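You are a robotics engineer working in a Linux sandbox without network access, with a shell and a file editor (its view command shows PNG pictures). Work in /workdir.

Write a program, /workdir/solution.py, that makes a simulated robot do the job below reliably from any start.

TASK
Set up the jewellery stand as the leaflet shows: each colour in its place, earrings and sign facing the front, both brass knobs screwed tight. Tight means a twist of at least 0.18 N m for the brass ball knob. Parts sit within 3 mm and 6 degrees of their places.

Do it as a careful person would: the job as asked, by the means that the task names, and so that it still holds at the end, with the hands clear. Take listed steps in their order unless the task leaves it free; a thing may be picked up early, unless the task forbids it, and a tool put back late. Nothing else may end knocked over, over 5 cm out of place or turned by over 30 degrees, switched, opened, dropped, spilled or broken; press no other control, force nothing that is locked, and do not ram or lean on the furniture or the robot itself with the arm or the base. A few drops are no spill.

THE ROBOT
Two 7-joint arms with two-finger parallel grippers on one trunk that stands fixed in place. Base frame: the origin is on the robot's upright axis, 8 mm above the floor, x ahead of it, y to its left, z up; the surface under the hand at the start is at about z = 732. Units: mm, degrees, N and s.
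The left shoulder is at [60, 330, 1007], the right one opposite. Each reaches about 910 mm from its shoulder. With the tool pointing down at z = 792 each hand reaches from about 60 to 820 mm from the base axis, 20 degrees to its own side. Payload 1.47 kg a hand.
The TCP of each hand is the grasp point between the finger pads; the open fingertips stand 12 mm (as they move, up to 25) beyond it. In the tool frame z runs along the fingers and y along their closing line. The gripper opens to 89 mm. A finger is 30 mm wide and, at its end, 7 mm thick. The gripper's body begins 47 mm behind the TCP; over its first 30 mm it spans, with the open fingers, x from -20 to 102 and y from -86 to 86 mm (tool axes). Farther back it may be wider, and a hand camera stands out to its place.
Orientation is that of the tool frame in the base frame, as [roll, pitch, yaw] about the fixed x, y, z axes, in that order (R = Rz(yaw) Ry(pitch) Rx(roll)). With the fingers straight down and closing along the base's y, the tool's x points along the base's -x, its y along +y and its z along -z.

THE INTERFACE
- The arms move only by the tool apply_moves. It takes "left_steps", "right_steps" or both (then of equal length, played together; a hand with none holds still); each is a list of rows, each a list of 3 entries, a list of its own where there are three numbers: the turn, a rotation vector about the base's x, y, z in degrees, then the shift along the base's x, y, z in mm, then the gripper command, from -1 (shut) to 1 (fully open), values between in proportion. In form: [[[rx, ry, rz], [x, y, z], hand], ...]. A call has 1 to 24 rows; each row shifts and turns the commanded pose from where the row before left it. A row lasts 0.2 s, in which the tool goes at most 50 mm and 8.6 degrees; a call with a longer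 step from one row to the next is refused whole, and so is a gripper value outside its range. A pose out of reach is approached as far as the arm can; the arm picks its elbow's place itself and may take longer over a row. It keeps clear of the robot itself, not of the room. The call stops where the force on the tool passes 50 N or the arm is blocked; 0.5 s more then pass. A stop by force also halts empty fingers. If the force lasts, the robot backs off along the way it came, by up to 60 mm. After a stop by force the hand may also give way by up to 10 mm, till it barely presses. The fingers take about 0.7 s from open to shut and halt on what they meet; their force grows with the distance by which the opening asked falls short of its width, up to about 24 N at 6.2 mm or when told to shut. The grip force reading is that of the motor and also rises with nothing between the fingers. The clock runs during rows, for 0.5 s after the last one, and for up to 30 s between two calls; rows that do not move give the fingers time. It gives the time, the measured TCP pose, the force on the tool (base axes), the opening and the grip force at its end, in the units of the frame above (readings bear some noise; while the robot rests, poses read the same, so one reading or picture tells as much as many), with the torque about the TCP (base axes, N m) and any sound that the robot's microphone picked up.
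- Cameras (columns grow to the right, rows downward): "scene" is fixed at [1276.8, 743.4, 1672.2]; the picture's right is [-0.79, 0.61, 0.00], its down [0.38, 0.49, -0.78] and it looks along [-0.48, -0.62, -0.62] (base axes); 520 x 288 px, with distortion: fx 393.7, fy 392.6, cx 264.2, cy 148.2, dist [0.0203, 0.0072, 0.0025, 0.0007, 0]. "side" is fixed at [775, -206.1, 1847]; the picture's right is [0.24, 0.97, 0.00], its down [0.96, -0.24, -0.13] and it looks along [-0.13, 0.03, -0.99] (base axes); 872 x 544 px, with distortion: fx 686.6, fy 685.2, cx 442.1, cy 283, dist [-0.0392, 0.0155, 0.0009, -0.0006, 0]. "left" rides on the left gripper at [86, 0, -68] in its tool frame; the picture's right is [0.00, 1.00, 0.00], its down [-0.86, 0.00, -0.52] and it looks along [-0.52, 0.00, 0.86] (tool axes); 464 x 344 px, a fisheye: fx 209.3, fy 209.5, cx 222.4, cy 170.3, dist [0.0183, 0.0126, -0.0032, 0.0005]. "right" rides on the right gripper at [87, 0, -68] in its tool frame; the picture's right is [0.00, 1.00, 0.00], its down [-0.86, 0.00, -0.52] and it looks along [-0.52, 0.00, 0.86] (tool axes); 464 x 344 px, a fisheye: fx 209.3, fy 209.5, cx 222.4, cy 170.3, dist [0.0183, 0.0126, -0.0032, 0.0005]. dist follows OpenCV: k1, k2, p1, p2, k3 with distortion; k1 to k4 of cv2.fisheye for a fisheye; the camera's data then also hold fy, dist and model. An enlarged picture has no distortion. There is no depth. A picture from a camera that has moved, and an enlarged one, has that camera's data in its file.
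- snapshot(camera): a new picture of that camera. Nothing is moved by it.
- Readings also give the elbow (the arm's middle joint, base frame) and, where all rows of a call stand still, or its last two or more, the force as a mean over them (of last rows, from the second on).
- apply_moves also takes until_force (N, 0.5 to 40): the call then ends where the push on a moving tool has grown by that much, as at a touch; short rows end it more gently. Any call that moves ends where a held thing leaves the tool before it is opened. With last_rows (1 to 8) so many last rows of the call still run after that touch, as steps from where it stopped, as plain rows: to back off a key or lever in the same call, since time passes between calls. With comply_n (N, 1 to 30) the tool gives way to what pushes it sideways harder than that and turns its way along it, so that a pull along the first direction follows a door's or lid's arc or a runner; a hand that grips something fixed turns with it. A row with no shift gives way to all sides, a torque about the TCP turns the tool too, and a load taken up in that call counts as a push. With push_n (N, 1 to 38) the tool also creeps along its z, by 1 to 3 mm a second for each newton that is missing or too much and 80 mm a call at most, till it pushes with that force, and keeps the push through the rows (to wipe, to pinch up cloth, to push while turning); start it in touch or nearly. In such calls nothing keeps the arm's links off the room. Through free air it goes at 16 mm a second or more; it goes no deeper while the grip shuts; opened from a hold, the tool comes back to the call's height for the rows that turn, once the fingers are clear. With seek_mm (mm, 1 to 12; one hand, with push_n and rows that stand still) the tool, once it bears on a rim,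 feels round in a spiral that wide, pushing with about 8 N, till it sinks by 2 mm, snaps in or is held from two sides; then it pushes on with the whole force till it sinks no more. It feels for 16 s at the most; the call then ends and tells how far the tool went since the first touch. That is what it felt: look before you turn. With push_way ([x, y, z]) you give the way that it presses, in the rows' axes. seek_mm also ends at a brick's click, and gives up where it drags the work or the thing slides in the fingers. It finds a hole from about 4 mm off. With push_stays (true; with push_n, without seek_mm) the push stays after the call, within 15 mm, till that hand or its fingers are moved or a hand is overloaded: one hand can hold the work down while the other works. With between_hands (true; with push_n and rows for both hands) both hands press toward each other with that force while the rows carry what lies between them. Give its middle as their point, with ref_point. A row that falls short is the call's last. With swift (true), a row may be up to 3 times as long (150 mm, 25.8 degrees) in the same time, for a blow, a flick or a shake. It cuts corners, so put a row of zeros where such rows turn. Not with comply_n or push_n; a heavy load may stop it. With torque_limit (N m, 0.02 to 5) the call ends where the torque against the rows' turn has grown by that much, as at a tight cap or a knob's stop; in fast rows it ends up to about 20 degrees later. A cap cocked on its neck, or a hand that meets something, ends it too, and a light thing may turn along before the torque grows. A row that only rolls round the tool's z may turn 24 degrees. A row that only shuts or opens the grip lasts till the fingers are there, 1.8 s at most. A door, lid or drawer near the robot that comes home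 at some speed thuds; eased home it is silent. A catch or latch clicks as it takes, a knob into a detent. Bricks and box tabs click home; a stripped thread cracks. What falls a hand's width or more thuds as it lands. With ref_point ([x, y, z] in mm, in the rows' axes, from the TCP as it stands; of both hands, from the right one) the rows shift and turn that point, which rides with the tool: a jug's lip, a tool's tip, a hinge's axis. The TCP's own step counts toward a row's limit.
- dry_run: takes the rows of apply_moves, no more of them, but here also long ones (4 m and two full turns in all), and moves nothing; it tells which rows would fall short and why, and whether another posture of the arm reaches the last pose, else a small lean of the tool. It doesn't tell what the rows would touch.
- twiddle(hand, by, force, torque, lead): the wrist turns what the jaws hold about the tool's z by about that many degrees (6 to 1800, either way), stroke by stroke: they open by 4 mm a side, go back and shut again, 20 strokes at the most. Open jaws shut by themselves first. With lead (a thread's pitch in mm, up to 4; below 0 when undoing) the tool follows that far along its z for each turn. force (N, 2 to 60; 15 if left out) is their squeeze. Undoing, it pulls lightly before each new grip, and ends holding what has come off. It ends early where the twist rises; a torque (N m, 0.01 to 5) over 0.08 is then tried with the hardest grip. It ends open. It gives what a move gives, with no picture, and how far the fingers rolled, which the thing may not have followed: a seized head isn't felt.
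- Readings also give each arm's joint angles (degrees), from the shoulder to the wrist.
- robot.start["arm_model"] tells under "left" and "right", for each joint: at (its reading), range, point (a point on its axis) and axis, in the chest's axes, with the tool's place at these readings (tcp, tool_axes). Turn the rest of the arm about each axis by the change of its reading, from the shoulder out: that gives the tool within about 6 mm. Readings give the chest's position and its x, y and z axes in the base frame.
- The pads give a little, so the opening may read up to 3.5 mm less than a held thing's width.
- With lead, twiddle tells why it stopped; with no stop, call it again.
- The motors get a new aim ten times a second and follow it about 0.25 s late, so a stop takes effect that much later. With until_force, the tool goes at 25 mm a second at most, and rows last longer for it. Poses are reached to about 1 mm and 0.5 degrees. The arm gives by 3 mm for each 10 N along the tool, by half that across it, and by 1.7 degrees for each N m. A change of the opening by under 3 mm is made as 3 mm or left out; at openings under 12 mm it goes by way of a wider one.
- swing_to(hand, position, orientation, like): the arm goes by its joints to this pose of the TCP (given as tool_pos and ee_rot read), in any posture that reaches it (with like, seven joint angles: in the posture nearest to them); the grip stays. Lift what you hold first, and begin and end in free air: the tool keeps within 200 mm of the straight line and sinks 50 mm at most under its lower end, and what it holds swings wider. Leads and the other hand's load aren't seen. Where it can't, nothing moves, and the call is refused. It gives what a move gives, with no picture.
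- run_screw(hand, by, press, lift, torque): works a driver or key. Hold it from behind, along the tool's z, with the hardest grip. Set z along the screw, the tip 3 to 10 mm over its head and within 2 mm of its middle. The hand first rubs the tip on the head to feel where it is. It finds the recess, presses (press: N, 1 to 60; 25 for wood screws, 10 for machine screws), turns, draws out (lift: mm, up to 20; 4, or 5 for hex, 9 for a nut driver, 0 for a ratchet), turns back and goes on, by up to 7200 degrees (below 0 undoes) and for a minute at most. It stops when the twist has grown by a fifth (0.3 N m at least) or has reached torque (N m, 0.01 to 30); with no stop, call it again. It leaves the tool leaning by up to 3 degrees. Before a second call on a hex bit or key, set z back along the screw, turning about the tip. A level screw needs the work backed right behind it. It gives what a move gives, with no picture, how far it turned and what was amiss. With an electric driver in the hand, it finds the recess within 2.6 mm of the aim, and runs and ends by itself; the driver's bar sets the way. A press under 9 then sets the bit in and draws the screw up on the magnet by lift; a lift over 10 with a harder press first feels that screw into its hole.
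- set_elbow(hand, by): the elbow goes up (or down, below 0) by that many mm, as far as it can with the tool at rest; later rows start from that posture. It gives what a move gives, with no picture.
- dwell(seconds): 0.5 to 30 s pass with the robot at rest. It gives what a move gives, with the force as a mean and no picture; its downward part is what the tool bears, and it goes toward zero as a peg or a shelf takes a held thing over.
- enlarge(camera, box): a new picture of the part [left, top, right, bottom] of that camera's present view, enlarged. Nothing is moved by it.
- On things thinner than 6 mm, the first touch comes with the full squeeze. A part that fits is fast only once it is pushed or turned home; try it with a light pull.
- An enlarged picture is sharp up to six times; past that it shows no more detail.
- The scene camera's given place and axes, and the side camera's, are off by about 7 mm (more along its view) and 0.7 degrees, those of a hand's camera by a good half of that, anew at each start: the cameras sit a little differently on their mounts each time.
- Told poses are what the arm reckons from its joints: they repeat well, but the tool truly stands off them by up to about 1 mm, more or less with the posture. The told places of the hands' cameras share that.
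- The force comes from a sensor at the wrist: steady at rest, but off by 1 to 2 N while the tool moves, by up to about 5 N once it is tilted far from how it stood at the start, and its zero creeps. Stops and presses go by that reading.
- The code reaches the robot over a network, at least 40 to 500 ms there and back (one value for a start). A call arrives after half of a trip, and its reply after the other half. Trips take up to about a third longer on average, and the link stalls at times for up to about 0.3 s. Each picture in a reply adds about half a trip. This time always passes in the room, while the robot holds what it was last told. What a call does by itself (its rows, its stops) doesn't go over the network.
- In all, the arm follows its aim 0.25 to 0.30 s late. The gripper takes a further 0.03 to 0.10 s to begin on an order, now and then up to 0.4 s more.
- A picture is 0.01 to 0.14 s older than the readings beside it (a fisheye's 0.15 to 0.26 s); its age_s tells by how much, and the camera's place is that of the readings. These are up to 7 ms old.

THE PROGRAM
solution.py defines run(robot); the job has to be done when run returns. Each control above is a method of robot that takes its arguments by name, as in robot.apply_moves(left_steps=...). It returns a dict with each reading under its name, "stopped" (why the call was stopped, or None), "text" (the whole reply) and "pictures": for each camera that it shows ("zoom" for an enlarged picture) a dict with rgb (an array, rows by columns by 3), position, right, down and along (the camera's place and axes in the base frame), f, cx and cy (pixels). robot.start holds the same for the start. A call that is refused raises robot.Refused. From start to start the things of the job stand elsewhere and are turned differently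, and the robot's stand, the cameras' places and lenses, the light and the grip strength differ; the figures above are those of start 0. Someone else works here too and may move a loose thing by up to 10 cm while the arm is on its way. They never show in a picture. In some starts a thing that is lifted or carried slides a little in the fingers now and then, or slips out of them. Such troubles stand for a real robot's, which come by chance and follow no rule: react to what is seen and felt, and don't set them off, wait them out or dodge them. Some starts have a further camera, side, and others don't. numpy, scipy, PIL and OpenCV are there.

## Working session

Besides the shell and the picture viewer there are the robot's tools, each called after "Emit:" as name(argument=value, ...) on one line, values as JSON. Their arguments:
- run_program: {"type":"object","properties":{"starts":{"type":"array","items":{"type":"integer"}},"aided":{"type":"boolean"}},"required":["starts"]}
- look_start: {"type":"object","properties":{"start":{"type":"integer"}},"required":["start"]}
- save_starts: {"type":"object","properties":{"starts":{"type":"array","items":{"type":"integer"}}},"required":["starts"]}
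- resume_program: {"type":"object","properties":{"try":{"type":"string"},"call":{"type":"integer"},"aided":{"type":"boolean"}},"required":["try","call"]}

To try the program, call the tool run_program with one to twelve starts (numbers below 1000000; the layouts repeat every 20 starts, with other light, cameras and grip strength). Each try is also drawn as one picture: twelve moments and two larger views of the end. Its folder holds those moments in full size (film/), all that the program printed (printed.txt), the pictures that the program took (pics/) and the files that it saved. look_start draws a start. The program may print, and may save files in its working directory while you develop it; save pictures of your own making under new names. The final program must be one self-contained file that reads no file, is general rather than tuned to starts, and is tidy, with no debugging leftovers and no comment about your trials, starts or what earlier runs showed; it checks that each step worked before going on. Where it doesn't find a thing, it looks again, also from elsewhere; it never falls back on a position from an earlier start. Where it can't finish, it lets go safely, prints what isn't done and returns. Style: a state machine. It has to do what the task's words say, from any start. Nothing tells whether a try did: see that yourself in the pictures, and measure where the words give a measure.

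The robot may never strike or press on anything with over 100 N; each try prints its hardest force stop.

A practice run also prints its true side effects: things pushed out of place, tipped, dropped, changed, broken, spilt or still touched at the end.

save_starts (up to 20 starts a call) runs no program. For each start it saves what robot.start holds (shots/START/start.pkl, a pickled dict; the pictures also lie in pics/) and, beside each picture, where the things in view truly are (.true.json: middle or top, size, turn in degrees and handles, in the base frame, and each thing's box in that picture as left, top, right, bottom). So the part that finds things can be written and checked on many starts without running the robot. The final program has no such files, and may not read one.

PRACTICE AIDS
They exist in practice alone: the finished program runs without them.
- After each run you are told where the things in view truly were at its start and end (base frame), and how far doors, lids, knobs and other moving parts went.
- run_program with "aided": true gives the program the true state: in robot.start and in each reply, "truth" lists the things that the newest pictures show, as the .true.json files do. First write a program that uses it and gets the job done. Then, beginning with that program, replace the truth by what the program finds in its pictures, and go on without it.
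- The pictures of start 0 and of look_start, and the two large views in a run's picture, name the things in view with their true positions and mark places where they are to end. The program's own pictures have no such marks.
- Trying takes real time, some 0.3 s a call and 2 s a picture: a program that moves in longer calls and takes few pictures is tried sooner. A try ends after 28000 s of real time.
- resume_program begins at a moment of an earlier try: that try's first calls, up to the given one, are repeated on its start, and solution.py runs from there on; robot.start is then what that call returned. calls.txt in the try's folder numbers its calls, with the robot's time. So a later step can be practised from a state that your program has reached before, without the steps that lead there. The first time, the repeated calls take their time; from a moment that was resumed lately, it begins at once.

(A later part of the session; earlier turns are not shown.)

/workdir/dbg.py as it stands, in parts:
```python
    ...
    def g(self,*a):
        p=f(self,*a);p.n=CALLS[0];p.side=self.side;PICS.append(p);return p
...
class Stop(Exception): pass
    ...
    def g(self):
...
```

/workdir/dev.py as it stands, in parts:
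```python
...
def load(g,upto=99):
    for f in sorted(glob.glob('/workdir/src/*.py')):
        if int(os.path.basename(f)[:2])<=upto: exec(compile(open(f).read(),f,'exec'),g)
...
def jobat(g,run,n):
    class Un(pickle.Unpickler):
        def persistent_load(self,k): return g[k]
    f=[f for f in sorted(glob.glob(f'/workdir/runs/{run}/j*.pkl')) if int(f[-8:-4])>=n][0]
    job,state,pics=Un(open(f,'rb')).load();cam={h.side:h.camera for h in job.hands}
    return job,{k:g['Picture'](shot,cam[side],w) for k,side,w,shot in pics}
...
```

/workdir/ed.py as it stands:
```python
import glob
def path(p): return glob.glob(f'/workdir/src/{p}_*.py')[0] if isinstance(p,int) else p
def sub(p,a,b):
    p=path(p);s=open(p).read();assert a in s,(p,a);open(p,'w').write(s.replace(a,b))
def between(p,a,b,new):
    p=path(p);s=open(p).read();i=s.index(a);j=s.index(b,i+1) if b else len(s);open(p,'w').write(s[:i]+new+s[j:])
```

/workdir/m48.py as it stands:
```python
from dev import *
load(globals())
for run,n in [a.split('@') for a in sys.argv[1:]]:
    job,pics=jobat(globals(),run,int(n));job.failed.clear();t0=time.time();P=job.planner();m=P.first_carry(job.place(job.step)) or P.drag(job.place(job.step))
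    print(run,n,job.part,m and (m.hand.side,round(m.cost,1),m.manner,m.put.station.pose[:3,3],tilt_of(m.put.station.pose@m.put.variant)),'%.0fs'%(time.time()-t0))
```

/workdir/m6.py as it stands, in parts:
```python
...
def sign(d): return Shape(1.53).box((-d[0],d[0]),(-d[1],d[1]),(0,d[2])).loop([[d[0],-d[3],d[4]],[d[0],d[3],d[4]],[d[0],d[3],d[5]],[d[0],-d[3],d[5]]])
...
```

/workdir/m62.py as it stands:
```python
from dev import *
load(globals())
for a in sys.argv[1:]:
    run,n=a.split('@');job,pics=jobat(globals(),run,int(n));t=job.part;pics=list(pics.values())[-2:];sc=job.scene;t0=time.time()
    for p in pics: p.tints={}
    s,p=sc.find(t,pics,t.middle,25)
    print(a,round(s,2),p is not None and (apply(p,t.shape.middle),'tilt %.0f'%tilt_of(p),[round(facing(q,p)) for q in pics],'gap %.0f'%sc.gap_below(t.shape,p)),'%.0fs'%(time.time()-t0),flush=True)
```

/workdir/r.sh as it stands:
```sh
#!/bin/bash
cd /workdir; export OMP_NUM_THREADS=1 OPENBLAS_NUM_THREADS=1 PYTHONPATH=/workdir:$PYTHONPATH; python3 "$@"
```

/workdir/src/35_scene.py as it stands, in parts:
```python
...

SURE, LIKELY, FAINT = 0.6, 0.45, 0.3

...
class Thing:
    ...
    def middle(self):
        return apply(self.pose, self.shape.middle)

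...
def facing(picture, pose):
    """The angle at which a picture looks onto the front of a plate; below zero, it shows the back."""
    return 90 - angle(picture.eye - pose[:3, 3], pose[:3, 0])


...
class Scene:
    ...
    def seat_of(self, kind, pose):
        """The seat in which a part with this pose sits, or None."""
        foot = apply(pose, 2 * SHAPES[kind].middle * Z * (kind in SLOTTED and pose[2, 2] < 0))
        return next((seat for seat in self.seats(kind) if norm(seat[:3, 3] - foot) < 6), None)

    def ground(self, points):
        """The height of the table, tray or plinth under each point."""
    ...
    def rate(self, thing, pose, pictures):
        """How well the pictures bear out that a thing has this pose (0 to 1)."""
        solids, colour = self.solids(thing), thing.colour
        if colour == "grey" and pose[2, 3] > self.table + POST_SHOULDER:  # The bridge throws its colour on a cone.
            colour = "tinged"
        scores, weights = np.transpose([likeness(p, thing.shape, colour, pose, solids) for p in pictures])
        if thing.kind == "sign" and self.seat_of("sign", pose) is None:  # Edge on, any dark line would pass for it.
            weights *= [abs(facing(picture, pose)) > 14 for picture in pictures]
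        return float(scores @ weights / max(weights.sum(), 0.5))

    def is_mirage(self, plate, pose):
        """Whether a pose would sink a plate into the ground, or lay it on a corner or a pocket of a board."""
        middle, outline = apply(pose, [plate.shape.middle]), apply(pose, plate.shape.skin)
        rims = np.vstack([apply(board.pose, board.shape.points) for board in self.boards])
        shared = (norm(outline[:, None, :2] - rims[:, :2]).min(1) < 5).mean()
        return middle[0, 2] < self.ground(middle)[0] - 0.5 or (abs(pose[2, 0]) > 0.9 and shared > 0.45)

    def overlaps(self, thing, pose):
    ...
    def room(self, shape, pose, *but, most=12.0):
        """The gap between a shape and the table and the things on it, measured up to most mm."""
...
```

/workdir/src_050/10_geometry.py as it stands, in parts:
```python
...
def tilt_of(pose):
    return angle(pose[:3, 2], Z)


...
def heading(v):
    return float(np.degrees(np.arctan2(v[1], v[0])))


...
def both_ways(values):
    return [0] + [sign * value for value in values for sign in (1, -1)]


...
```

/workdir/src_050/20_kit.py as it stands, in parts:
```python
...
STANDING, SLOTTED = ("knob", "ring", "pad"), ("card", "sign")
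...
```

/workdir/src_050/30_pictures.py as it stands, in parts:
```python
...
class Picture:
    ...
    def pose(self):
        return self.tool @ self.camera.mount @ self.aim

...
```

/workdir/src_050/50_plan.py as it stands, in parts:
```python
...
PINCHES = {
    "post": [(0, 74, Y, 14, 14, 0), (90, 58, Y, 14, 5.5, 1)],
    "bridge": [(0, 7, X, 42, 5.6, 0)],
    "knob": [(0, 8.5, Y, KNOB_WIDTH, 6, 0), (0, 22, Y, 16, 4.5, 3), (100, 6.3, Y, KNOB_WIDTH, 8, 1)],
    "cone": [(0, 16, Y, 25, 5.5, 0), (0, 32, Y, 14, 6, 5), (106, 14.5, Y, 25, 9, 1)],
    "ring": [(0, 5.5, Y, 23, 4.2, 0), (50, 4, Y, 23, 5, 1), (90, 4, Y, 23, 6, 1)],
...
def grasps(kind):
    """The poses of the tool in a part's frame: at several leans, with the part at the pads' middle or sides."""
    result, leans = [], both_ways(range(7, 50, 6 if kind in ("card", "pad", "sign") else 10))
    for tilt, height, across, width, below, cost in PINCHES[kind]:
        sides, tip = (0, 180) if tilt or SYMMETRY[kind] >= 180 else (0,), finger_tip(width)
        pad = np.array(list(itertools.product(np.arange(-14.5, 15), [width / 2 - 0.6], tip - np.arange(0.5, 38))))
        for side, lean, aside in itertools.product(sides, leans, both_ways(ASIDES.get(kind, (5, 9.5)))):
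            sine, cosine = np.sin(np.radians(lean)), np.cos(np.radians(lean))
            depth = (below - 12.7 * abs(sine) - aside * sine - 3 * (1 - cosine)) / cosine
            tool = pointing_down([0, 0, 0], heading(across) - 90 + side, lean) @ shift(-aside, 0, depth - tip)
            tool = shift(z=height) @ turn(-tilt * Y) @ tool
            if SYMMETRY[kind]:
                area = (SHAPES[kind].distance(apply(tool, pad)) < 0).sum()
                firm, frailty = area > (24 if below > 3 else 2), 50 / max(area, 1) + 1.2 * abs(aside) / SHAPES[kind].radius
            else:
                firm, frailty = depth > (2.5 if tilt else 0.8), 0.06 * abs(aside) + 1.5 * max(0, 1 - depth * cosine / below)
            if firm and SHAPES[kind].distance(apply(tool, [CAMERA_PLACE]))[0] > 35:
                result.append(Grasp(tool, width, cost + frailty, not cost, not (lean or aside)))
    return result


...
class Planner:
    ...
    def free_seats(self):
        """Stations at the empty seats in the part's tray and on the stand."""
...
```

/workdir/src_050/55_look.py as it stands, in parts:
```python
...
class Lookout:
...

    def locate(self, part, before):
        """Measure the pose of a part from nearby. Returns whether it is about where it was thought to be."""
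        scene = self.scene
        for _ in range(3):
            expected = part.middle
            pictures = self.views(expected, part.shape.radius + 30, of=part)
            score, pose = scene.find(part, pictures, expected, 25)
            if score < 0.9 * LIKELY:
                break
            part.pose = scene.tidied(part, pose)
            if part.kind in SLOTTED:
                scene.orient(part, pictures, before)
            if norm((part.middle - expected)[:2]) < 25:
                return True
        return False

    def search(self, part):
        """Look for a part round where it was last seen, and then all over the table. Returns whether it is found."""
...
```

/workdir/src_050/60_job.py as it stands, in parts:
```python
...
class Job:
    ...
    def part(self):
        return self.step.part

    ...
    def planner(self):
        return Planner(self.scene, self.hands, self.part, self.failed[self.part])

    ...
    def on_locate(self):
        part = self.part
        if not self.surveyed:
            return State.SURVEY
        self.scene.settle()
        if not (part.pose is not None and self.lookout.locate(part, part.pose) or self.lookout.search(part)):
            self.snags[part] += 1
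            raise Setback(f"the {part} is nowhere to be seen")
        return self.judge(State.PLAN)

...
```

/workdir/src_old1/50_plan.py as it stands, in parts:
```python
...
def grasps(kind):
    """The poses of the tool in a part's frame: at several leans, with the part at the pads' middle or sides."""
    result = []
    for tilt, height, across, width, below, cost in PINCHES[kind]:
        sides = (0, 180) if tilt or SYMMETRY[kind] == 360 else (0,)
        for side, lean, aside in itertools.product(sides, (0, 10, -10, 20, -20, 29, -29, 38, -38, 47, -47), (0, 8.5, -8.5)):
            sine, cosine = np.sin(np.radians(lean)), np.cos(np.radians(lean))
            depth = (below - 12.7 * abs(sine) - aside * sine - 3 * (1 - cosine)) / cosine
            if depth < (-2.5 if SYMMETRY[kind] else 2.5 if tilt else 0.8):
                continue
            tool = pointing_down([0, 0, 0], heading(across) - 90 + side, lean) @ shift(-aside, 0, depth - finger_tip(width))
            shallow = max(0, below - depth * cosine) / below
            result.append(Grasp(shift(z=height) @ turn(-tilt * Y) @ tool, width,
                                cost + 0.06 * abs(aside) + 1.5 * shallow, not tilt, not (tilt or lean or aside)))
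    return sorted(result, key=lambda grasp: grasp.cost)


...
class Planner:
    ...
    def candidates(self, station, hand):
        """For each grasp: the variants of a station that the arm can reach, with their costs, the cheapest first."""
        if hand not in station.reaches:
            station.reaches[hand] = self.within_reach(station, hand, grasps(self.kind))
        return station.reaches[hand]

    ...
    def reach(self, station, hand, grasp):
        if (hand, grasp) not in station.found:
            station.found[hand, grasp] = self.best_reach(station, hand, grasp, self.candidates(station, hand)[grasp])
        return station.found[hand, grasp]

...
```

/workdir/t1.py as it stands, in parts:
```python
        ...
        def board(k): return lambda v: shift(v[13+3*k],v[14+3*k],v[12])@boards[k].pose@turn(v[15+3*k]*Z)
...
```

```bash
cd /workdir && cat > /tmp/e.py <<'E'
from ed import *
sub(35,'''        if thing.kind == "sign" and self.seat_of("sign", pose) is None:  # Edge on, any dark line would pass for it.
            weights *= [abs(facing(picture, pose)) > 14 for picture in pictures]
''','''        if thing.kind == "sign" and (tilt_of(pose) > 15 or self.seat_of("sign", pose) is None):
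            weights *= [abs(facing(p, pose)) > 14 for p in pictures]  # Edge on, any dark line would pass for it.
''')
sub(35,'''        """Whether a pose would sink a plate into the ground, or lay it on a corner or a pocket of a board."""
''','''        """Whether a pose would let a plate float or sink, or lay it on a corner or a pocket of a board."""
''')
sub(35,'''        return middle[0, 2] < self.ground(middle)[0] - 0.5 or (abs(pose[2, 0]) > 0.9 and shared > 0.45)
''','''        return (self.room(plate.shape, pose, plate) > 7 or middle[0, 2] < self.ground(middle)[0] - 0.5
                or (abs(pose[2, 0]) > 0.9 and shared > 0.45))
''')
sub(50,'''    result, leans = [], both_ways(range(7, 50, 6 if kind in ("card", "pad", "sign") else 10))
    for tilt, height, across, width, below, cost in PINCHES[kind]:
''','''    result = []
    for tilt, height, across, width, below, cost in PINCHES[kind]:
        leans = both_ways(range(7, 56 if tilt and kind in SLOTTED else 50, 6 if kind in (*SLOTTED, "pad") else 10))
''')
E
PYTHONPATH=. python3 /tmp/e.py
./r.sh m62.py 050_start92@790  050_start98@669 049_start107@309 050_start98@673  050_start98@761 049_start105@491 > /tmp/a.txt & ./r.sh m48.py 050_start92@821 050_start93@784 050_start93@764 050_start95@888 050_start97@791 050_start98@822 050_start99@826; wait; cat /tmp/a.txt; sed -n '/^87[0-9] /,/^943/p' runs/050_start93/log.txt | cut -c1-200
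```

```text
050_start92 821 black sign None 8s
050_start93 784 black sign None 8s
050_start93 764 black sign ('left', np.float64(13.0), <State.GRASP: 8>, array([614.85, 523.55, 758.38]), 90.0) 3s
050_start95 888 black sign ('left', np.float64(12.8), <State.GRASP: 8>, array([607.62, 452.5 , 759.27]), 90.0) 3s
050_start97 791 black sign ('left', np.float64(12.7), <State.GRASP: 8>, array([592.91, 424.92, 758.75]), 90.0) 3s
050_start98 822 black sign ('left', np.float64(37.0), <State.GRASP: 8>, array([693.26, 307.94, 746.49]), 0.002558355631839403) 3s
050_start99 826 black sign ('left', np.float64(43.8), <State.GRASP: 8>, array([680.23, 387.99, 751.58]), 0.004125068226761639) 3s
050_start92@790 0.41 (array([801.04, 282.6 , 772.08]), 'tilt 90', [-61, -48], 'gap 0') 25s
050_start98@669 0.44 (array([701.41,  69.45, 770.66]), 'tilt 63', [-42, -34], 'gap -2') 25s
049_start107@309 0.61 (array([677.5 , 265.45, 771.47]), 'tilt 91', [74, 55], 'gap 6') 7s
050_start98@673 0.47 (array([707.96,  65.87, 770.78]), 'tilt 102', [-61, -75], 'gap -2') 23s
050_start98@761 0.16 (array([718.9 , 302.29, 758.63]), 'tilt 90', [-57, -58], 'gap -1') 21s
049_start105@491 0.68 (array([724.35, 118.86, 787.88]), 'tilt 179', [21, -12], 'gap -2') 24s
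877 seat_sign0 CARRY [ 0.1  0.2 36.5  0.2 -0.2 -0.1] [-0.6  0.1 -0.6] 0s
   regrip False [-0.1  0.3  0.1  0.1 -0.1  0.3] sup 0.92
   press [ 1.2 -0.8 -7.5] [-0.3  0.3  5.5]
   press [ 0.7 -0.1 -0.3] [-0.2  0.2  5.8]
886 seat_sign0 CARRY [ 0.6 -0.6 36.3  0.5 -0.8  0. ] [-0.4  0.2 -0.5] 0s
   regrip False [ 0.5 -0.3  0.4 -0.   0.2  0.2] sup 0.94
   press [ 2.6  0.1 -9.2] [ 0.2 -0.4  5.1]
891 seat_sign0 RELEASE [ 1.9  0.5  5.9  0.5 -0.7 -0.3] [ 0.2 -0.4  5.1] 0s
901 locate_sign0 black sign [609.7 565.7 758.3] tilt 90 [-21.6  -3.2  12.5] 8s
901 plan_sign0 left cost 13.0 GRASP [614.9 523.5 758.3] lean 0/0 tilt 90 74 74 6s
   press [-0.2  0.3 -0.8] [-0.9 -0.2  2. ]
910 grasp_sign0 58.1 27.5 [-0.4  0.  -0.9] 0s
   regrip False [-0.1  0.  -0.  -0.  -0.1  0.1] sup 0.93
   call 914 apply_moves stopped in row 7 (left hand): the force on the tool changed by as much as was asked; the commanded pose now lies on the row's line, as far along as the tool got []
914 set_down_sign0 0s
921 locate_sign0 black sign [611.6 548.6 758.3] tilt 90 [ 0.1 -0.6  0. ] 6s
921 plan_sign0 left cost 47.1 GRASP [605.9 565.2 745.8] lean 43/47 tilt 0 74 74 6s
   press [ 0.2  0.1 -0.2] [-0.9  0.3  2.5]
930 grasp_sign0 58.1 27.1 [-0.7  0.  -1.1] 0s
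   regrip False [ 0.3 -0.1  0.3  0.2 -0.   0.2] sup 0.83
   press [  0.1   0.4 -16.7] [-1.7 -0.6  5.6]
936 seat_sign0 RELEASE [ 0.2 -0.3 -0.5  0.6 -0.8 -0.1] [-1.7 -0.6  5.6] 0s
943 locate_sign0 black sign [604.2 564.2 771.8] tilt 2 [-2.6 -1.1  0. ] 2s
```

```bash
cd /workdir && cat > m64.py <<'E'
from dev import *
load(globals())
for run,n in [a.split('@') for a in sys.argv[1:]]:
    job,pics=jobat(globals(),run,int(n));job.failed.clear();P=job.planner();sc=job.scene;h=job.hands[0]
    seats=P.free_seats()
    def desc(g): 
        z=g.pose[:3,2];x=g.pose[:3,0]
        return (round(g.width),round(np.degrees(np.arctan2(-z[0],-z[2]))),int(np.sign(g.pose[1,1])))
    for s in seats:
        c=P.candidates(s,h,None);ok=[g for g in c if P.reach(s,h,g) and g.width==58]
        print('seat',s.pose[:3,3].round(),round(heading(s.pose[:3,0])))
        for sg in(1,-1): print('   ',sg,'cand',sorted({desc(g)[1] for g in c if g.width==58 and desc(g)[2]==sg}),'\n       ok',sorted({desc(g)[1] for g in ok if desc(g)[2]==sg}))
    c=P.candidates(P.source,h,None);ok=[g for g in c if P.reach(P.source,h,g) and g.width==58];print('source')
    for sg in(1,-1): print('   ',sg,'cand',sorted({desc(g)[1] for g in c if g.width==58 and desc(g)[2]==sg}),'\n       ok',sorted({desc(g)[1] for g in ok if desc(g)[2]==sg}))
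E
./r.sh m64.py 050_start92@821 050_start93@784; sed -n 1,75p src/45_hand.py; grep -n "def hand_shape" -A22 src/20_kit.py
```

```text
seat [682. 532. 752.] 3
    1 cand [-31, -25, -19, -13, -7, 0, 7, 13] 
       ok [-31, -25, -19, -13, -7, 0, 7]
    -1 cand [-31, -25, -19, -13, -7, 0, 7, 13] 
       ok [-31, -25, -19, -13, -7, 0, 7, 13]
seat [682. 532. 752.] -177
    1 cand [-13, -7, 0, 7, 13, 19, 25, 31] 
       ok [-13, -7, 0, 7, 13, 19, 25, 31]
    -1 cand [-13, -7, 0, 7, 13, 19, 25, 31] 
       ok [-7, 0, 7, 13, 19, 25, 31]
seat [790. 213. 757.] 0
    1 cand [-37, -35, -31, -25, -19, -13] 
       ok []
    -1 cand [-37, -35, -31, -25, -19, -13, -7] 
       ok [-31, -25, -19, -13, -7]
seat [790. 213. 757.] -180
    1 cand [7, 13, 19, 25, 31, 35, 37] 
       ok [7, 13, 19, 25, 31]
    -1 cand [13, 19, 25, 31, 35, 37] 
       ok []
source
    1 cand [] 
       ok []
    -1 cand [59, 65, 71, 77, 83, 90, 97] 
       ok [59, 65, 71, 77, 83, 90, 97]
seat [606. 566. 746.] 8
    1 cand [-49, -43, -31, -25, -19, -13, -7, 0, 7, 13, 19, 25] 
       ok [-49, -43, -31, -25, -19, -13, -7, 0, 7, 13, 19, 25]
    -1 cand [-49, -43, -31, -25, -19, -13, -7, 0, 7, 13, 19, 25] 
       ok [-49, -43, -31, -25, -19, -13, -7, 0, 7, 13, 19, 25]
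seat [606. 566. 746.] -172
    1 cand [-25, -19, -13, -7, 0, 7, 13, 19, 25, 31, 43, 49] 
       ok [-25, -19, -13, -7, 0, 7, 13, 19, 25, 31, 43, 49]
    -1 cand [-25, -19, -13, -7, 0, 7, 13, 19, 25, 31, 43, 49] 
       ok [-25, -19, -13, -7, 0, 7, 13, 19, 25, 31, 43, 49]
seat [740. 271. 752.] 8
    1 cand [-31, -25, -19, -13, -7, 0] 
       ok [-7, 0]
    -1 cand [-31, -25, -19, -13, -7, 0, 7] 
       ok [-31, -25, -19, -13, -7, 0, 7]
seat [740. 271. 752.] -172
    1 cand [-7, 0, 7, 13, 19, 25, 31] 
       ok [-7, 0, 7, 13, 19, 25, 31]
    -1 cand [0, 7, 13, 19, 25, 31] 
       ok [0, 7]
source
    1 cand [-145, -139, -133, -127, -121, -115, -109, -103, -97, -90, -83, -77, -71, -65, -59, -53, -49, -47, -43, -41, -37, -35, -31] 
       ok [-127, -121, -115, -109, -103, -97, -90, -83, -77, -71, -65, -59, -53, -47, -41, -35]
    -1 cand [-145, -139, -133, -127, -121, -115, -109, -103, -97, -90, -83, -77, -71, -65, -59, -53, -49, -47, -43, -41, -37, -35, -31] 
       ok [-145, -139, -133, -127, -121, -115, -109, -103, -97, -90, -83, -77, -71, -65, -59, -53, -47]
# ---------------------------------------------------------------------------
# The hands: moving, gripping and looking
# ---------------------------------------------------------------------------

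ROWS_PER_CALL, SETTLING_ROWS = 24, 3
HIGH = 1130.0


class Setback(Exception):
    """A step has not worked out; the job goes on from a fresh look."""


def pointing_down(point, azimuth, lean=0.0):
    """A tool pose with the camera's side toward the azimuth, and the fingers leaning that way."""
    return shift(*point) @ turn(azimuth * Z) @ turn(-lean * Y) @ turn(180 * X)


def straight(start, end, step=30.0):
    """The poses on a straight line, without the first, at most step mm apart."""
    count = int(max(norm(end[:3, 3] - start[:3, 3]) / step, norm(turn_between(start, end)) / 6)) + 1
    return [blend(start, end, share) for share in np.arange(1, count + 1) / count]


class Link:
    """The robot, with its latest readings."""

    def __init__(self, robot):
        self.robot, self.readings = robot, dict(robot.start)

    def call(self, name, **arguments):
        try:
            reply = getattr(self.robot, name)(**arguments)
        except self.robot.Refused as refusal:
            raise Setback(f"{name} was refused: {refusal}") from refusal
        self.readings.update(reply)
        return reply


class Hand:
    def __init__(self, link, scene, side):
        self.link, self.scene, self.side, self.sign = link, scene, side, 1 if side == "left" else -1
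        self.arm, self.camera = Arm(link.readings, side), None
        shot = link.readings["pictures"].get(side) or link.call("snapshot", camera=side)["pictures"][side]
        self.camera = Camera(shot, self.tool)
        self.rest = pointing_down([400, 600 * self.sign, HIGH - 60], 30 * self.sign, 5)
        self.other = None
        self.aim, self.command = self.tool, 1.0
        self.held, self.grip, self.width = None, None, 0.0

    def reading(self, name):
        return np.array(self.link.readings[f"{self.side}_{name}"], float)

    @property
    def tool(self):
        pose = shift(*self.reading("tool_pos") + (self.camera.bias if self.camera else 0))
        pose[:3, :3] = Rotation.from_euler("xyz", self.reading("ee_rot"), degrees=True).as_matrix()
        return pose

    @property
    def opening(self):
        return float(np.clip(self.reading("grip_width"), 0, OPEN))

    @property
    def weight(self):
        return -self.reading("force")[2]

    @property
    def twisted(self):
        """Whether the elbow has crept far to one side, as it does over many moves."""
        _, pitch, swivel = np.abs(self.reading("joint angles")[:3])
        return swivel * max(0.2, np.sin(np.radians(pitch))) > 18

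    def call(self, name, **arguments):
        reply = self.link.call(name, **arguments)
        if self.held:
41:def hand_shape(opening, whole=True):
42-    """The gripper in the tool frame: the whole of it, or only what its own camera sees."""
43-    shape, tip, half = Shape(), finger_tip(opening), opening / 2
44-    knuckle = np.interp(opening, [0, 45, OPEN], [53, 73, 87])
45-    profile = [(15.7, -40), (15.7, -3), (14.8, -0.9), (12.7, 0)]
46-    for side in (-1, 1):
47-        shape.piece([[sign * x, side * (half + y), tip + z] for x, z in profile for sign in (-1, 1) for y in (0, 7)])
48-        shape.box((-7.5, 7.5), (side * (half + 6), side * (half + 14)), (tip - 40, tip - 6), edges=False)
49-        shape.box((-15, 15), (side * (half + 2), side * (half + 19)), (tip - 56, tip - 38), edges=False)
50-        shape.box((-10, 10), (side * (half + 10), side * (half + 35)), (tip - 75, tip - 50), edges=False)
51-        shape.box((-7, 7), (side * 30, side * knuckle), (-90, tip - 60), edges=False)
52-    shape.box((-24, 24), (-53, 53), (-85, -47), edges=False).box((-37, 37), (-51, 51), (-150, -85), edges=False)
53-    if whole:
54-        shape.box((-58, -30), (-20, 20), (-122, -76), edges=False).box((37, 75), (-6, 6), (-125, -88), edges=False)
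55-        shape.box((74, 110), (-14, 14), (-96, -60), edges=False)
56-    return shape
57-
58-
59-def finger_shape(opening):
60-    """The fingers with the edges that they show to the hand camera."""
61-    shape, tip, half = Shape(1.0), finger_tip(opening), opening / 2 + 0.1
62-    for side in (-1, 1):
63-        shape.box((-14, 14), (side * (half + 1), side * (half + 6)), (tip - 30, tip - 2), edges=False)
```

```bash
cd /workdir && sed -i 's/range(7, 56 if tilt and kind in SLOTTED/range(7, 62 if tilt and kind in SLOTTED/' src/50_plan.py && ./r.sh m48.py 050_start92@821 050_start93@784 050_start93@764 050_start95@888 050_start95@908 050_start97@791 050_start97@811 050_start98@822 050_start99@826 050_start93@921; grep -h "plan_\(sign\|card\).* lean [3-6][0-9]/" runs/049*/log.txt runs/050*/log.txt | cut -c1-150
```

```text
050_start92 821 black sign ('left', np.float64(13.0), <State.GRASP: 8>, array([585.93, 607.47, 748.01]), 90.0) 8s
050_start93 784 black sign ('left', np.float64(37.8), <State.GRASP: 8>, array([605.79, 565.77, 745.89]), 0.00309453022950694) 1s
050_start93 764 black sign ('left', np.float64(13.0), <State.GRASP: 8>, array([614.85, 523.55, 758.38]), 90.0) 3s
050_start95 888 black sign ('left', np.float64(12.8), <State.GRASP: 8>, array([607.62, 452.5 , 759.27]), 90.0) 3s
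050_start95 908 black sign ('left', np.float64(34.0), <State.GRASP: 8>, array([621.88, 470.04, 746.79]), 0.011029469405507407) 1s
050_start97 791 black sign ('left', np.float64(13.0), <State.GRASP: 8>, array([671.76, 353.86, 758.75]), 90.0) 3s
050_start97 811 black sign ('left', np.float64(33.9), <State.GRASP: 8>, array([608.54, 424.7 , 746.26]), 0.0025441758452888884) 1s
050_start98 822 black sign ('left', np.float64(37.0), <State.GRASP: 8>, array([693.26, 307.94, 746.49]), 0.002558355631839403) 4s
050_start99 826 black sign ('left', np.float64(43.8), <State.GRASP: 8>, array([680.23, 387.99, 751.58]), 0.004125068226761639) 3s
050_start93 921 black sign ('left', np.float64(37.9), <State.GRASP: 8>, array([605.87, 565.17, 745.8 ]), 0.005530485247793844) 1s
106 plan_card0 left cost 27.8 GRASP goal lean 49/41 tilt 0 66 66 2s
193 plan_card1 right cost 28.7 GRASP goal lean 49/41 tilt 0 66 66 2s
275 plan_card2 left cost 32.4 GRASP [495.9 134.2 745.8] lean 59/31 tilt 90 80 80 7s
297 plan_card2 right cost 34.4 GRASP goal lean 49/41 tilt 0 66 66 3s
91 plan_card0 left cost 24.6 GRASP goal lean 49/41 tilt 0 66 66 2s
155 plan_card1 left cost 11.1 GRASP [690.4 118.  755.5] lean 49/49 tilt 0 18 18 2s
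243 plan_card2 left cost 26.8 GRASP goal lean 49/41 tilt 0 66 66 2s
355 plan_sign0 left cost 22.5 GRASP [444.  442.7 746. ] lean 30/37 tilt 90 68 68 4s
90 plan_card0 left cost 23.6 GRASP goal lean 37/41 tilt 0 66 66 2s
189 plan_card1 right cost 8.1 GRASP goal lean 34/25 tilt 0 18 18 0s
257 plan_card2 left cost 26.4 GRASP goal lean 49/41 tilt 0 66 60 1s
287 plan_card0 left cost 26.7 GRASP goal lean 37/41 tilt 0 66 60 4s
344 plan_sign0 left cost 33.9 GRASP [599.9 448.2 751.2] lean 31/59 tilt 0 74 74 1s
96 plan_card0 left cost 31.8 GRASP [727.7  81.2 750.9] lean 42/47 tilt 0 66 66 2s
124 plan_card0 left cost 32.5 GRASP [728.3  81.3 750.9] lean 37/53 tilt 0 66 66 2s
157 plan_card0 left cost 32.5 GRASP [728.4  81.1 750.9] lean 37/53 tilt 0 66 66 2s
242 plan_card1 left cost 32.4 GRASP [728.2  81.  750.9] lean 37/53 tilt 0 66 66 2s
274 plan_card1 left cost 32.4 GRASP [728.1  81.4 750.9] lean 37/53 tilt 0 66 66 2s
293 plan_card1 left cost 36.4 GRASP [728.1  81.4 750.9] lean 37/53 tilt 0 66 66 2s
397 plan_card2 left cost 32.4 GRASP [728.1  81.7 750.9] lean 37/53 tilt 0 66 66 2s
425 plan_card2 left cost 32.4 GRASP [728.1  81.2 750.9] lean 37/53 tilt 0 66 66 2s
99 plan_card0 left cost 25.0 GRASP goal lean 49/41 tilt 0 66 66 2s
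169 plan_card1 left cost 26.3 GRASP goal lean 49/41 tilt 0 66 66 2s
235 plan_card2 left cost 28.2 GRASP goal lean 49/41 tilt 0 66 60 1s
380 plan_sign0 left cost 35.2 GRASP [675.1 417.2 752. ] lean 37/53 tilt 0 74 74 1s
82 plan_card0 right cost 11.7 GRASP goal lean 46/49 tilt 0 18 18 2s
108 plan_card0 right cost 11.6 GRASP goal lean 56/49 tilt 0 18 18 3s
181 plan_card1 left cost 24.8 GRASP goal lean 49/41 tilt 0 66 66 2s
255 plan_card1 right cost 27.6 GRASP goal lean 49/41 tilt 0 66 66 2s
403 plan_sign0 left cost 34.1 GRASP [608.8 378.  742. ] lean 31/59 tilt 0 74 74 1s
642 plan_card1 left cost 9.8 GRASP [726.2 181.6 757.5] lean 59/13 tilt 0 18 18 7s
790 plan_sign0 left cost 26.2 GRASP [681.9 488.1 764. ] lean 37/43 tilt 90 68 68 3s
855 plan_sign0 left cost 47.2 GRASP [605.6 564.3 745.8] lean 43/47 tilt 0 74 74 6s
921 plan_sign0 left cost 47.1 GRASP [605.9 565.2 745.8] lean 43/47 tilt 0 74 74 6s
665 plan_card0 right cost 5.8 GRASP goal lean 30/13 tilt 0 18 18 2s
721 plan_card1 left cost 7.9 GRASP [687.6 115.  752.8] lean 53/7 tilt 0 18 18 9s
908 plan_sign0 left cost 34.0 GRASP [621.9 470.  746.8] lean 31/59 tilt 0 74 74 1s
595 plan_card0 left cost 29.0 GRASP [545.1 414.7 746.3] lean 49/41 tilt 0 66 66 6s
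811 plan_sign0 left cost 33.9 GRASP [608.5 424.7 746.3] lean 31/59 tilt 0 74 74 1s
475 plan_card1 left cost 35.5 GRASP [630.4 314.5 746.5] lean 31/59 tilt 0 66 66 15s
495 plan_card1 left cost 10.4 GRASP goal lean 31/31 tilt 0 18 18 6s
673 plan_sign0 left cost 22.5 GRASP [594.2 402.2 743. ] lean 49/25 tilt 90 68 68 4s
822 plan_sign0 left cost 41.0 GRASP [693.3 307.9 746.5] lean 31/59 tilt 0 74 74 21s
674 plan_card2 left cost 35.5 GRASP [616.8 389.4 751.6] lean 31/59 tilt 0 66 66 10s
826 plan_sign0 left cost 43.8 GRASP [680.2 388.  751.6] lean 31/59 tilt 0 74 74 3s
```

```bash
cd /workdir && cat > /tmp/e.py <<'E'
from ed import *
sub(55,'''    def locate(self, part, before):
''','''    def locate(self, part, before, least=PASSABLE):
''')
sub(55,'''            if score < 0.9 * LIKELY:
''','''            if score < least:
''')
sub(35,'''SURE, LIKELY, FAINT = 0.6, 0.45, 0.3''','''SURE, PLAIN, LIKELY, PASSABLE, FAINT = 0.6, 0.52, 0.45, 0.405, 0.3''')
sub(60,'''        if not (part.pose is not None and self.lookout.locate(part, part.pose) or self.lookout.search(part)):
''','''        least = PLAIN if part.doubtful else PASSABLE
        if not (part.pose is not None and self.lookout.locate(part, part.pose, least) or self.lookout.search(part)):
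''')
E
PYTHONPATH=. python3 /tmp/e.py; sed -n 75,330p src/45_hand.py; awk 'length>120{print FILENAME": "FNR": "length}' src/*.py
```

```text
        if self.held:
            self.held.pose = self.tool @ self.grip
        if name not in ("snapshot", "enlarge"):
            self.aim = self.tool
        return reply

    def move(self, path, **options):
        """Go through a list of poses, one in each row. Returns why the robot stopped short, or None."""
        rows = [[turn_between(a, b).tolist(), (b - a)[:3, 3].tolist(), self.command]
                for a, b in zip([self.aim, *path], path)]
        for first in range(0, len(rows), ROWS_PER_CALL):
            steps = {f"{self.side}_steps": rows[first:first + ROWS_PER_CALL]}
            stopped = self.call("apply_moves", **steps, **options)["stopped"]
            if self.held and (self.opening < min(3, 0.4 * self.width) or "left the tool" in (stopped or "")):
                lost, self.held = self.held, None
                lost.pose = shift(z=-self.scene.gap_below(lost.shape, lost.pose)) @ lost.pose
                lost.doubtful = lost.kind in SLOTTED
                raise Setback(f"the {lost} has slipped out of the fingers")
            if stopped:
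                return stopped
        if "push_n" not in options and norm((path[-1] - self.tool)[:3, 3]) < 2:
            self.aim = blend(path[-1], self.tool, 0.5)  # The joints stick a little, so a reading is only half believed.
        return None

    def go(self, path):
        """Move through free air."""
        stopped = self.move(path)
        if stopped:
            raise Setback(f"the {self.side} arm was stopped: {stopped}")

    def lower_to(self, tool):
        """Come straight down to a pose, feeling for anything in the way. Returns the height that is left."""
        top = max(0, (self.aim - tool)[2, 3])
        heights = [z for z in (*range(302, 13, -8), 8, 4, 1.5, 0, 0) if z <= top]
        self.move(straight(self.aim, shift(z=heights[0]) @ tool) + [shift(z=z) @ tool for z in heights[1:]], until_force=5)
        return (self.tool - tool)[2, 3]

    def descend(self, tool):
        if self.lower_to(tool) > 2:
            raise Setback("the fingers have met something on their way down")

    def twist(self, axis_point):
        """The torque (N m) with which the fingers turn something clockwise about an upright axis."""
        return self.reading("wrist_torque")[2] + np.cross(self.tool[:3, 3] - axis_point, self.reading("force"))[2] / 1000

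    def press(self, depth, force):
        """Sink by about a depth until the tool bears down with a force, giving way to the sides."""
        self.move([self.aim] * min(ROWS_PER_CALL, int(8 + depth / 2.5)), push_n=force, push_way=[0, 0, -1], comply_n=1)

    def slide(self, path, force):
        """Go along a level path while bearing down with a force."""
        self.move(path, push_n=force, push_way=[0, 0, -1])

    def rise(self, height):
        start = self.aim
        self.go([shift(z=min(z, height)) @ start for z in (2, 6, *np.arange(14, height + 12 * SETTLING_ROWS, 12))])

    def open(self, width):
        """Bring the fingers to an opening; whatever they hold is let go."""
        command = float(np.clip(2 * width / OPEN - 1, -1, 1))
        if abs(command - self.command) > 0.02:
            self.command, self.held = command, None
            self.go([self.aim] * 2)

    def shut(self, width):
        """Shut the fingers. Returns whether they have met something of about that width."""
        self.open(0)
        return max(0.3 * width, width - 4) < self.opening < width + 4

    def pinch(self, part, width):
        """Take hold of a part. Returns whether that has worked."""
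        if self.shut(width):
            grip = inverse(self.tool) @ part.pose
            self.held, self.width = part, self.opening
            self.grip = shift(y=-apply(grip, part.shape.middle * Z)[1]) @ grip
        return self.held is not None

    def lift(self, height, own_weight):
        """Lift the held part and return True, or put it back if it slides far or brings something else along."""
        for risen, step in ((6, 6), (height, height - 6)):
            self.rise(step)
            if self.weight > own_weight + 3 or self.opening < self.width - 4:
                self.press(risen, 3)
                self.open(self.width + 8)
                return False
        return True

    def regrip(self, picture):
        """Measure how the held part sits in the fingers. Returns whether it has slid."""
        part, tool, solids = self.held, self.tool, self.scene.solids(self.held)

        def fitted(tilt, reach, spreads):
            def pose_of(values):
                return tool @ shift(*values[:3]) @ turn(values[3:] + tilt * Y, 15 * Z) @ self.grip

            return pose_of(adjust([(picture, part.shape, pose_of, solids)], spreads, reach))

        def evidence(pose):
            """Only edges that run across the picture speak for a slide, and a long slide needs more of them."""
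            matches, normals = edge_matches(picture, part.shape, pose, solids)
            way = norm(apply(pose, part.shape.cloud) - apply(snug, part.shape.cloud)).max()
            belief = np.interp(way, [0, 1.5, 30], [1, 0.75, 0.35])
            return belief * matches.sum() / max(len(matches), 1) * (matches @ normals[:, 1] ** 2)

        snug = fitted(0, 2.5, [0.3, 0.3, 0.3, 1, 0.15, 1])
        slid = [fitted(tilt, reach, [6, 1, 6, 1, 8, 1]) for tilt in both_ways((8, 16, 26)) for reach in (4, 10)]
        pose = max([snug, *slid], key=evidence)
        moved = norm(apply(pose, part.shape.middle) - part.middle) > 3 or angle(pose[:3, 2], part.pose[:3, 2]) > 4
        part.pose, self.grip = pose, inverse(tool) @ pose
        return moved

    def withdraw(self):
        """Set down whatever the hand holds, let go, and rise clear."""
        if self.held:
            self.lower_to(shift(z=-max(0, self.scene.gap_below(self.held.shape, self.held.pose))) @ self.aim)
        if self.command < -0.9 and self.opening > 1:
            self.open(self.opening + 12)
        self.held = None
        if self.room(self.tool, self.opening) < 10:
            self.rise(HOVER)

    def room(self, tool, opening):
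        """The gap between the scene and the hand, with what it holds, at a pose."""
        gap = self.scene.room(hand_shape(round(opening)), tool, self.held)
        return min(gap, self.scene.room(self.held.shape, tool @ self.grip, self.held)) if self.held else gap

    def sweep_room(self, tool, *openings):
        """The same, at its least, while the fingers go from one opening to another."""
        return min(self.room(tool, opening) for opening in np.linspace(*openings, 5))

    def hover(self, tool, opening):
        """Set the fingers, where they can sweep nothing along, and go to above a pose."""
        height = next(z for z in itertools.count(0, 15) if self.sweep_room(shift(z=z) @ self.tool, self.opening, opening) > 3)
        if height:
            self.rise(height)
        self.open(opening)
        self.travel(shift(z=HOVER) @ tool)
        self.clear_elbow(tool)

    def clear_elbow(self, tool):
        """Raise the elbow if the arm would come close to something on its way to a pose. Returns whether it is clear."""
        def gap():
            postures = self.arm.follow(self.reading("joint angles"), straight(self.tool, tool))
            return 0 if postures is None else self.scene.room_for_balls(*self.arm.balls(postures), self.held).min()

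        if gap() < 12:
            self.call("set_elbow", hand=self.side, by=150)
        return gap() > -3

    def passable(self, path, caution):
        """Whether the arm can follow a path and keeps clear of the scene, the more so the greater the caution."""
        postures = self.arm.follow(self.reading("joint angles"), path)
        if postures is None:
            return False
        middles, radii = self.arm.balls(np.vstack([self.reading("joint angles"), postures]))
        gaps = self.scene.room_for_balls(middles, radii, self.held)
        if gaps.min() < min(5.0, gaps[0] - 1):
            return False
        poses = [self.tool, *path]
        ends = [(pose[:3, 3], self.room(pose, self.opening)) for pose in (poses[0], poses[-1])]
        for pose in (pose for a, b in zip(poses, path) for pose in straight(a, b, 14.0)):
            needed = min(9 * caution, *(gap - 1 + 0.15 * caution ** 2 * norm(pose[:3, 3] - end) for end, gap in ends))
            if self.room(pose, self.opening) < needed:
                return False
        return True

    def routes(self, goal):
        """Paths to a pose, the lowest first: up, across as the joints go, and down. The wrist may turn early or late."""
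        start = self.tool
        if norm((goal - start)[:3, 3]) < 80 and norm(turn_between(start, goal)) < 25:
            yield straight(start, goal)
        levels = min(start[2, 3], goal[2, 3]) + np.array([0, 20, 45, 75, 110, 150, 200, 260, 330])
        for lead, level in itertools.product((0, 0.7, -0.7), levels):
            tops = []
            for end in (start, goal):
                inward = unit((self.arm.shoulder - end[:3, 3]) * [1, 1, 0])
                options = [shift(*(by * inward + max(0, level - end[2, 3]) * Z)) @ end for by in (0, 10, 25, 50, 100, 170)]
                postures, strains = self.arm.postures(options)
                tops.append(postures[np.argmax(strains < np.inf)])
            halfway = tops[0] + (tops[1] - tops[0]) * (1 + lead * np.sign(np.arange(7) - 3.5)) / 2
            across = self.arm.forward(np.r_[np.linspace(tops[0], halfway, 120), np.linspace(halfway, tops[1], 120)])[0]
            length = np.cumsum([max(norm((b - a)[:3, 3]) / (32 if self.held else 42), norm(turn_between(a, b)) / 6.5)
                                for a, b in zip(across, across[1:])])
            steps = np.flatnonzero(np.diff(np.floor(length), prepend=0))
            yield straight(start, across[0]) + list(across[steps]) + [across[-1]] + straight(across[-1], goal)

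    def try_travel(self, goal):
        """Go to a pose if there is a clear path to it. Returns whether there was one."""
        if goal is not self.rest:
            self.other.park()
            if self.twisted and not self.held:
                self.park()
        for _ in range(2):
            for caution, path in itertools.product((1.0, 0.3), self.routes(goal)):
                if self.passable(path, caution):
                    self.go(path + [goal] * SETTLING_ROWS)
                    return True
            self.call("set_elbow", hand=self.side, by=150)
        return False

    def travel(self, goal):
        if not self.try_travel(goal):
            raise Setback(f"the {self.side} arm finds no clear way")

    def park(self):
        if norm((self.rest - self.tool)[:3, 3]) > 70 or self.twisted:
            self.try_travel(self.rest)
            self.unfold()

    def unfold(self):
        """From any posture: rise above everything on the table, and swing to the place of rest."""
        self.move(straight(self.tool, shift(z=max(0, HIGH - self.tool[2, 3])) @ self.tool))
        above = shift(z=HIGH - self.rest[2, 3]) @ self.rest
        self.call("swing_to", hand=self.side, position=above[:3, 3].tolist(),
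                  orientation=Rotation.from_matrix(above[:3, :3]).as_euler("xyz", degrees=True).tolist(),
                  like=self.arm.postures(above)[0][0].tolist())

    def snapshot(self):
        return Picture(self.call("snapshot", camera=self.side)["pictures"][self.side], self.camera, self.opening)

    def zoom(self, point, radius):
        """An enlarged picture of what lies within a radius of a point."""
        wide, seen = self.camera.wide, apply(inverse(self.tool @ self.camera.mount), point)
        half = np.clip(wide.shot["f"] * np.arctan(radius / norm(seen)), 24, 0.4 * wide.size.min())
        middle = np.clip(wide.lens(seen), half, wide.size - half)
        reply = self.call("enlarge", camera=self.side, box=[*(middle - half).tolist(), *(middle + half).tolist()])
        return Picture(reply["pictures"]["zoom"], self.camera, self.opening)

    def viewpoints(self, point, distance, earlier, part):
        """Poses from which the camera sees a point from another side than the earlier pictures, the best first."""
        azimuth = heading(point - self.arm.shoulder)
        sides = np.array([turn(bearing * Z)[:3, :3] @ turn(slant * Y)[:3, 2]
                          for slant in (8, 20, 32, 45) for bearing in range(0, 360, 30)])
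        targets = point + np.vstack([circle(8, 6, 6), [[0, 0, 6]]])
        tools, costs = [], []
        for side in sides:
            eye = point + distance * side
            hidden = np.any([shape.hides(apply(inverse(pose), targets), apply(inverse(pose), eye))
                             for shape, pose in self.scene.solids(part)], axis=0).mean()
            cost = (8 * hidden + abs(angle(side, Z) - 24) / 15
                    + sum(max(0, 32 - angle(side, picture.eye - point)) / 5 for picture in earlier))
            if part and part.doubtful and abs(part.pose[2, 0]) < 0.5:
                cost += angle(side, part.pose[:3, 0]) / 3
            for twist, lean in itertools.product((-70, -35, 0, 35, 70), (0, 15, 30, 45)):
                tool = pointing_down(eye, azimuth + twist, lean) @ shift(*-self.camera.mount[:3, 3])
                off_centre = angle((tool @ self.camera.mount)[:3, :3] @ [0, -0.15, 1], -side)
                if off_centre < 24:
                    tools.append(tool)
                    costs.append(cost + (off_centre / 18) ** 2 + norm(turn_between(self.tool, tool)) / 150)
        postures, strains = self.arm.postures(tools)
        costs = np.where(self.scene.room_for_balls(*self.arm.balls(postures)) > 25, costs + strains, np.inf)
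        for index in np.argsort(costs)[:np.isfinite(costs).sum()]:
            if tools[index][2, 3] > self.scene.table + 90 and self.sweep_room(tools[index], 0, OPEN) >= 12:
                yield tools[index]
src/10_geometry.py: 159: 126
src/35_scene.py: 140: 121
src/35_scene.py: 227: 121
src/35_scene.py: 230: 123
src/35_scene.py: 292: 121
src/35_scene.py: 301: 122
src/35_scene.py: 402: 126
src/35_scene.py: 411: 122
src/45_hand.py: 109: 123
src/45_hand.py: 118: 121
src/45_hand.py: 207: 126
src/45_hand.py: 215: 121
src/45_hand.py: 242: 121
src/45_hand.py: 251: 123
src/50_plan.py: 101: 123
src/50_plan.py: 103: 124
src/50_plan.py: 118: 122
src/50_plan.py: 137: 122
src/50_plan.py: 181: 123
src/50_plan.py: 186: 123
src/50_plan.py: 191: 123
src/50_plan.py: 296: 122
src/50_plan.py: 385: 136
src/50_plan.py: 402: 129
src/50_plan.py: 403: 122
src/50_plan.py: 417: 125
src/55_look.py: 13: 122
src/55_look.py: 36: 123
src/55_look.py: 79: 122
src/60_job.py: 237: 124
src/60_job.py: 380: 122
```

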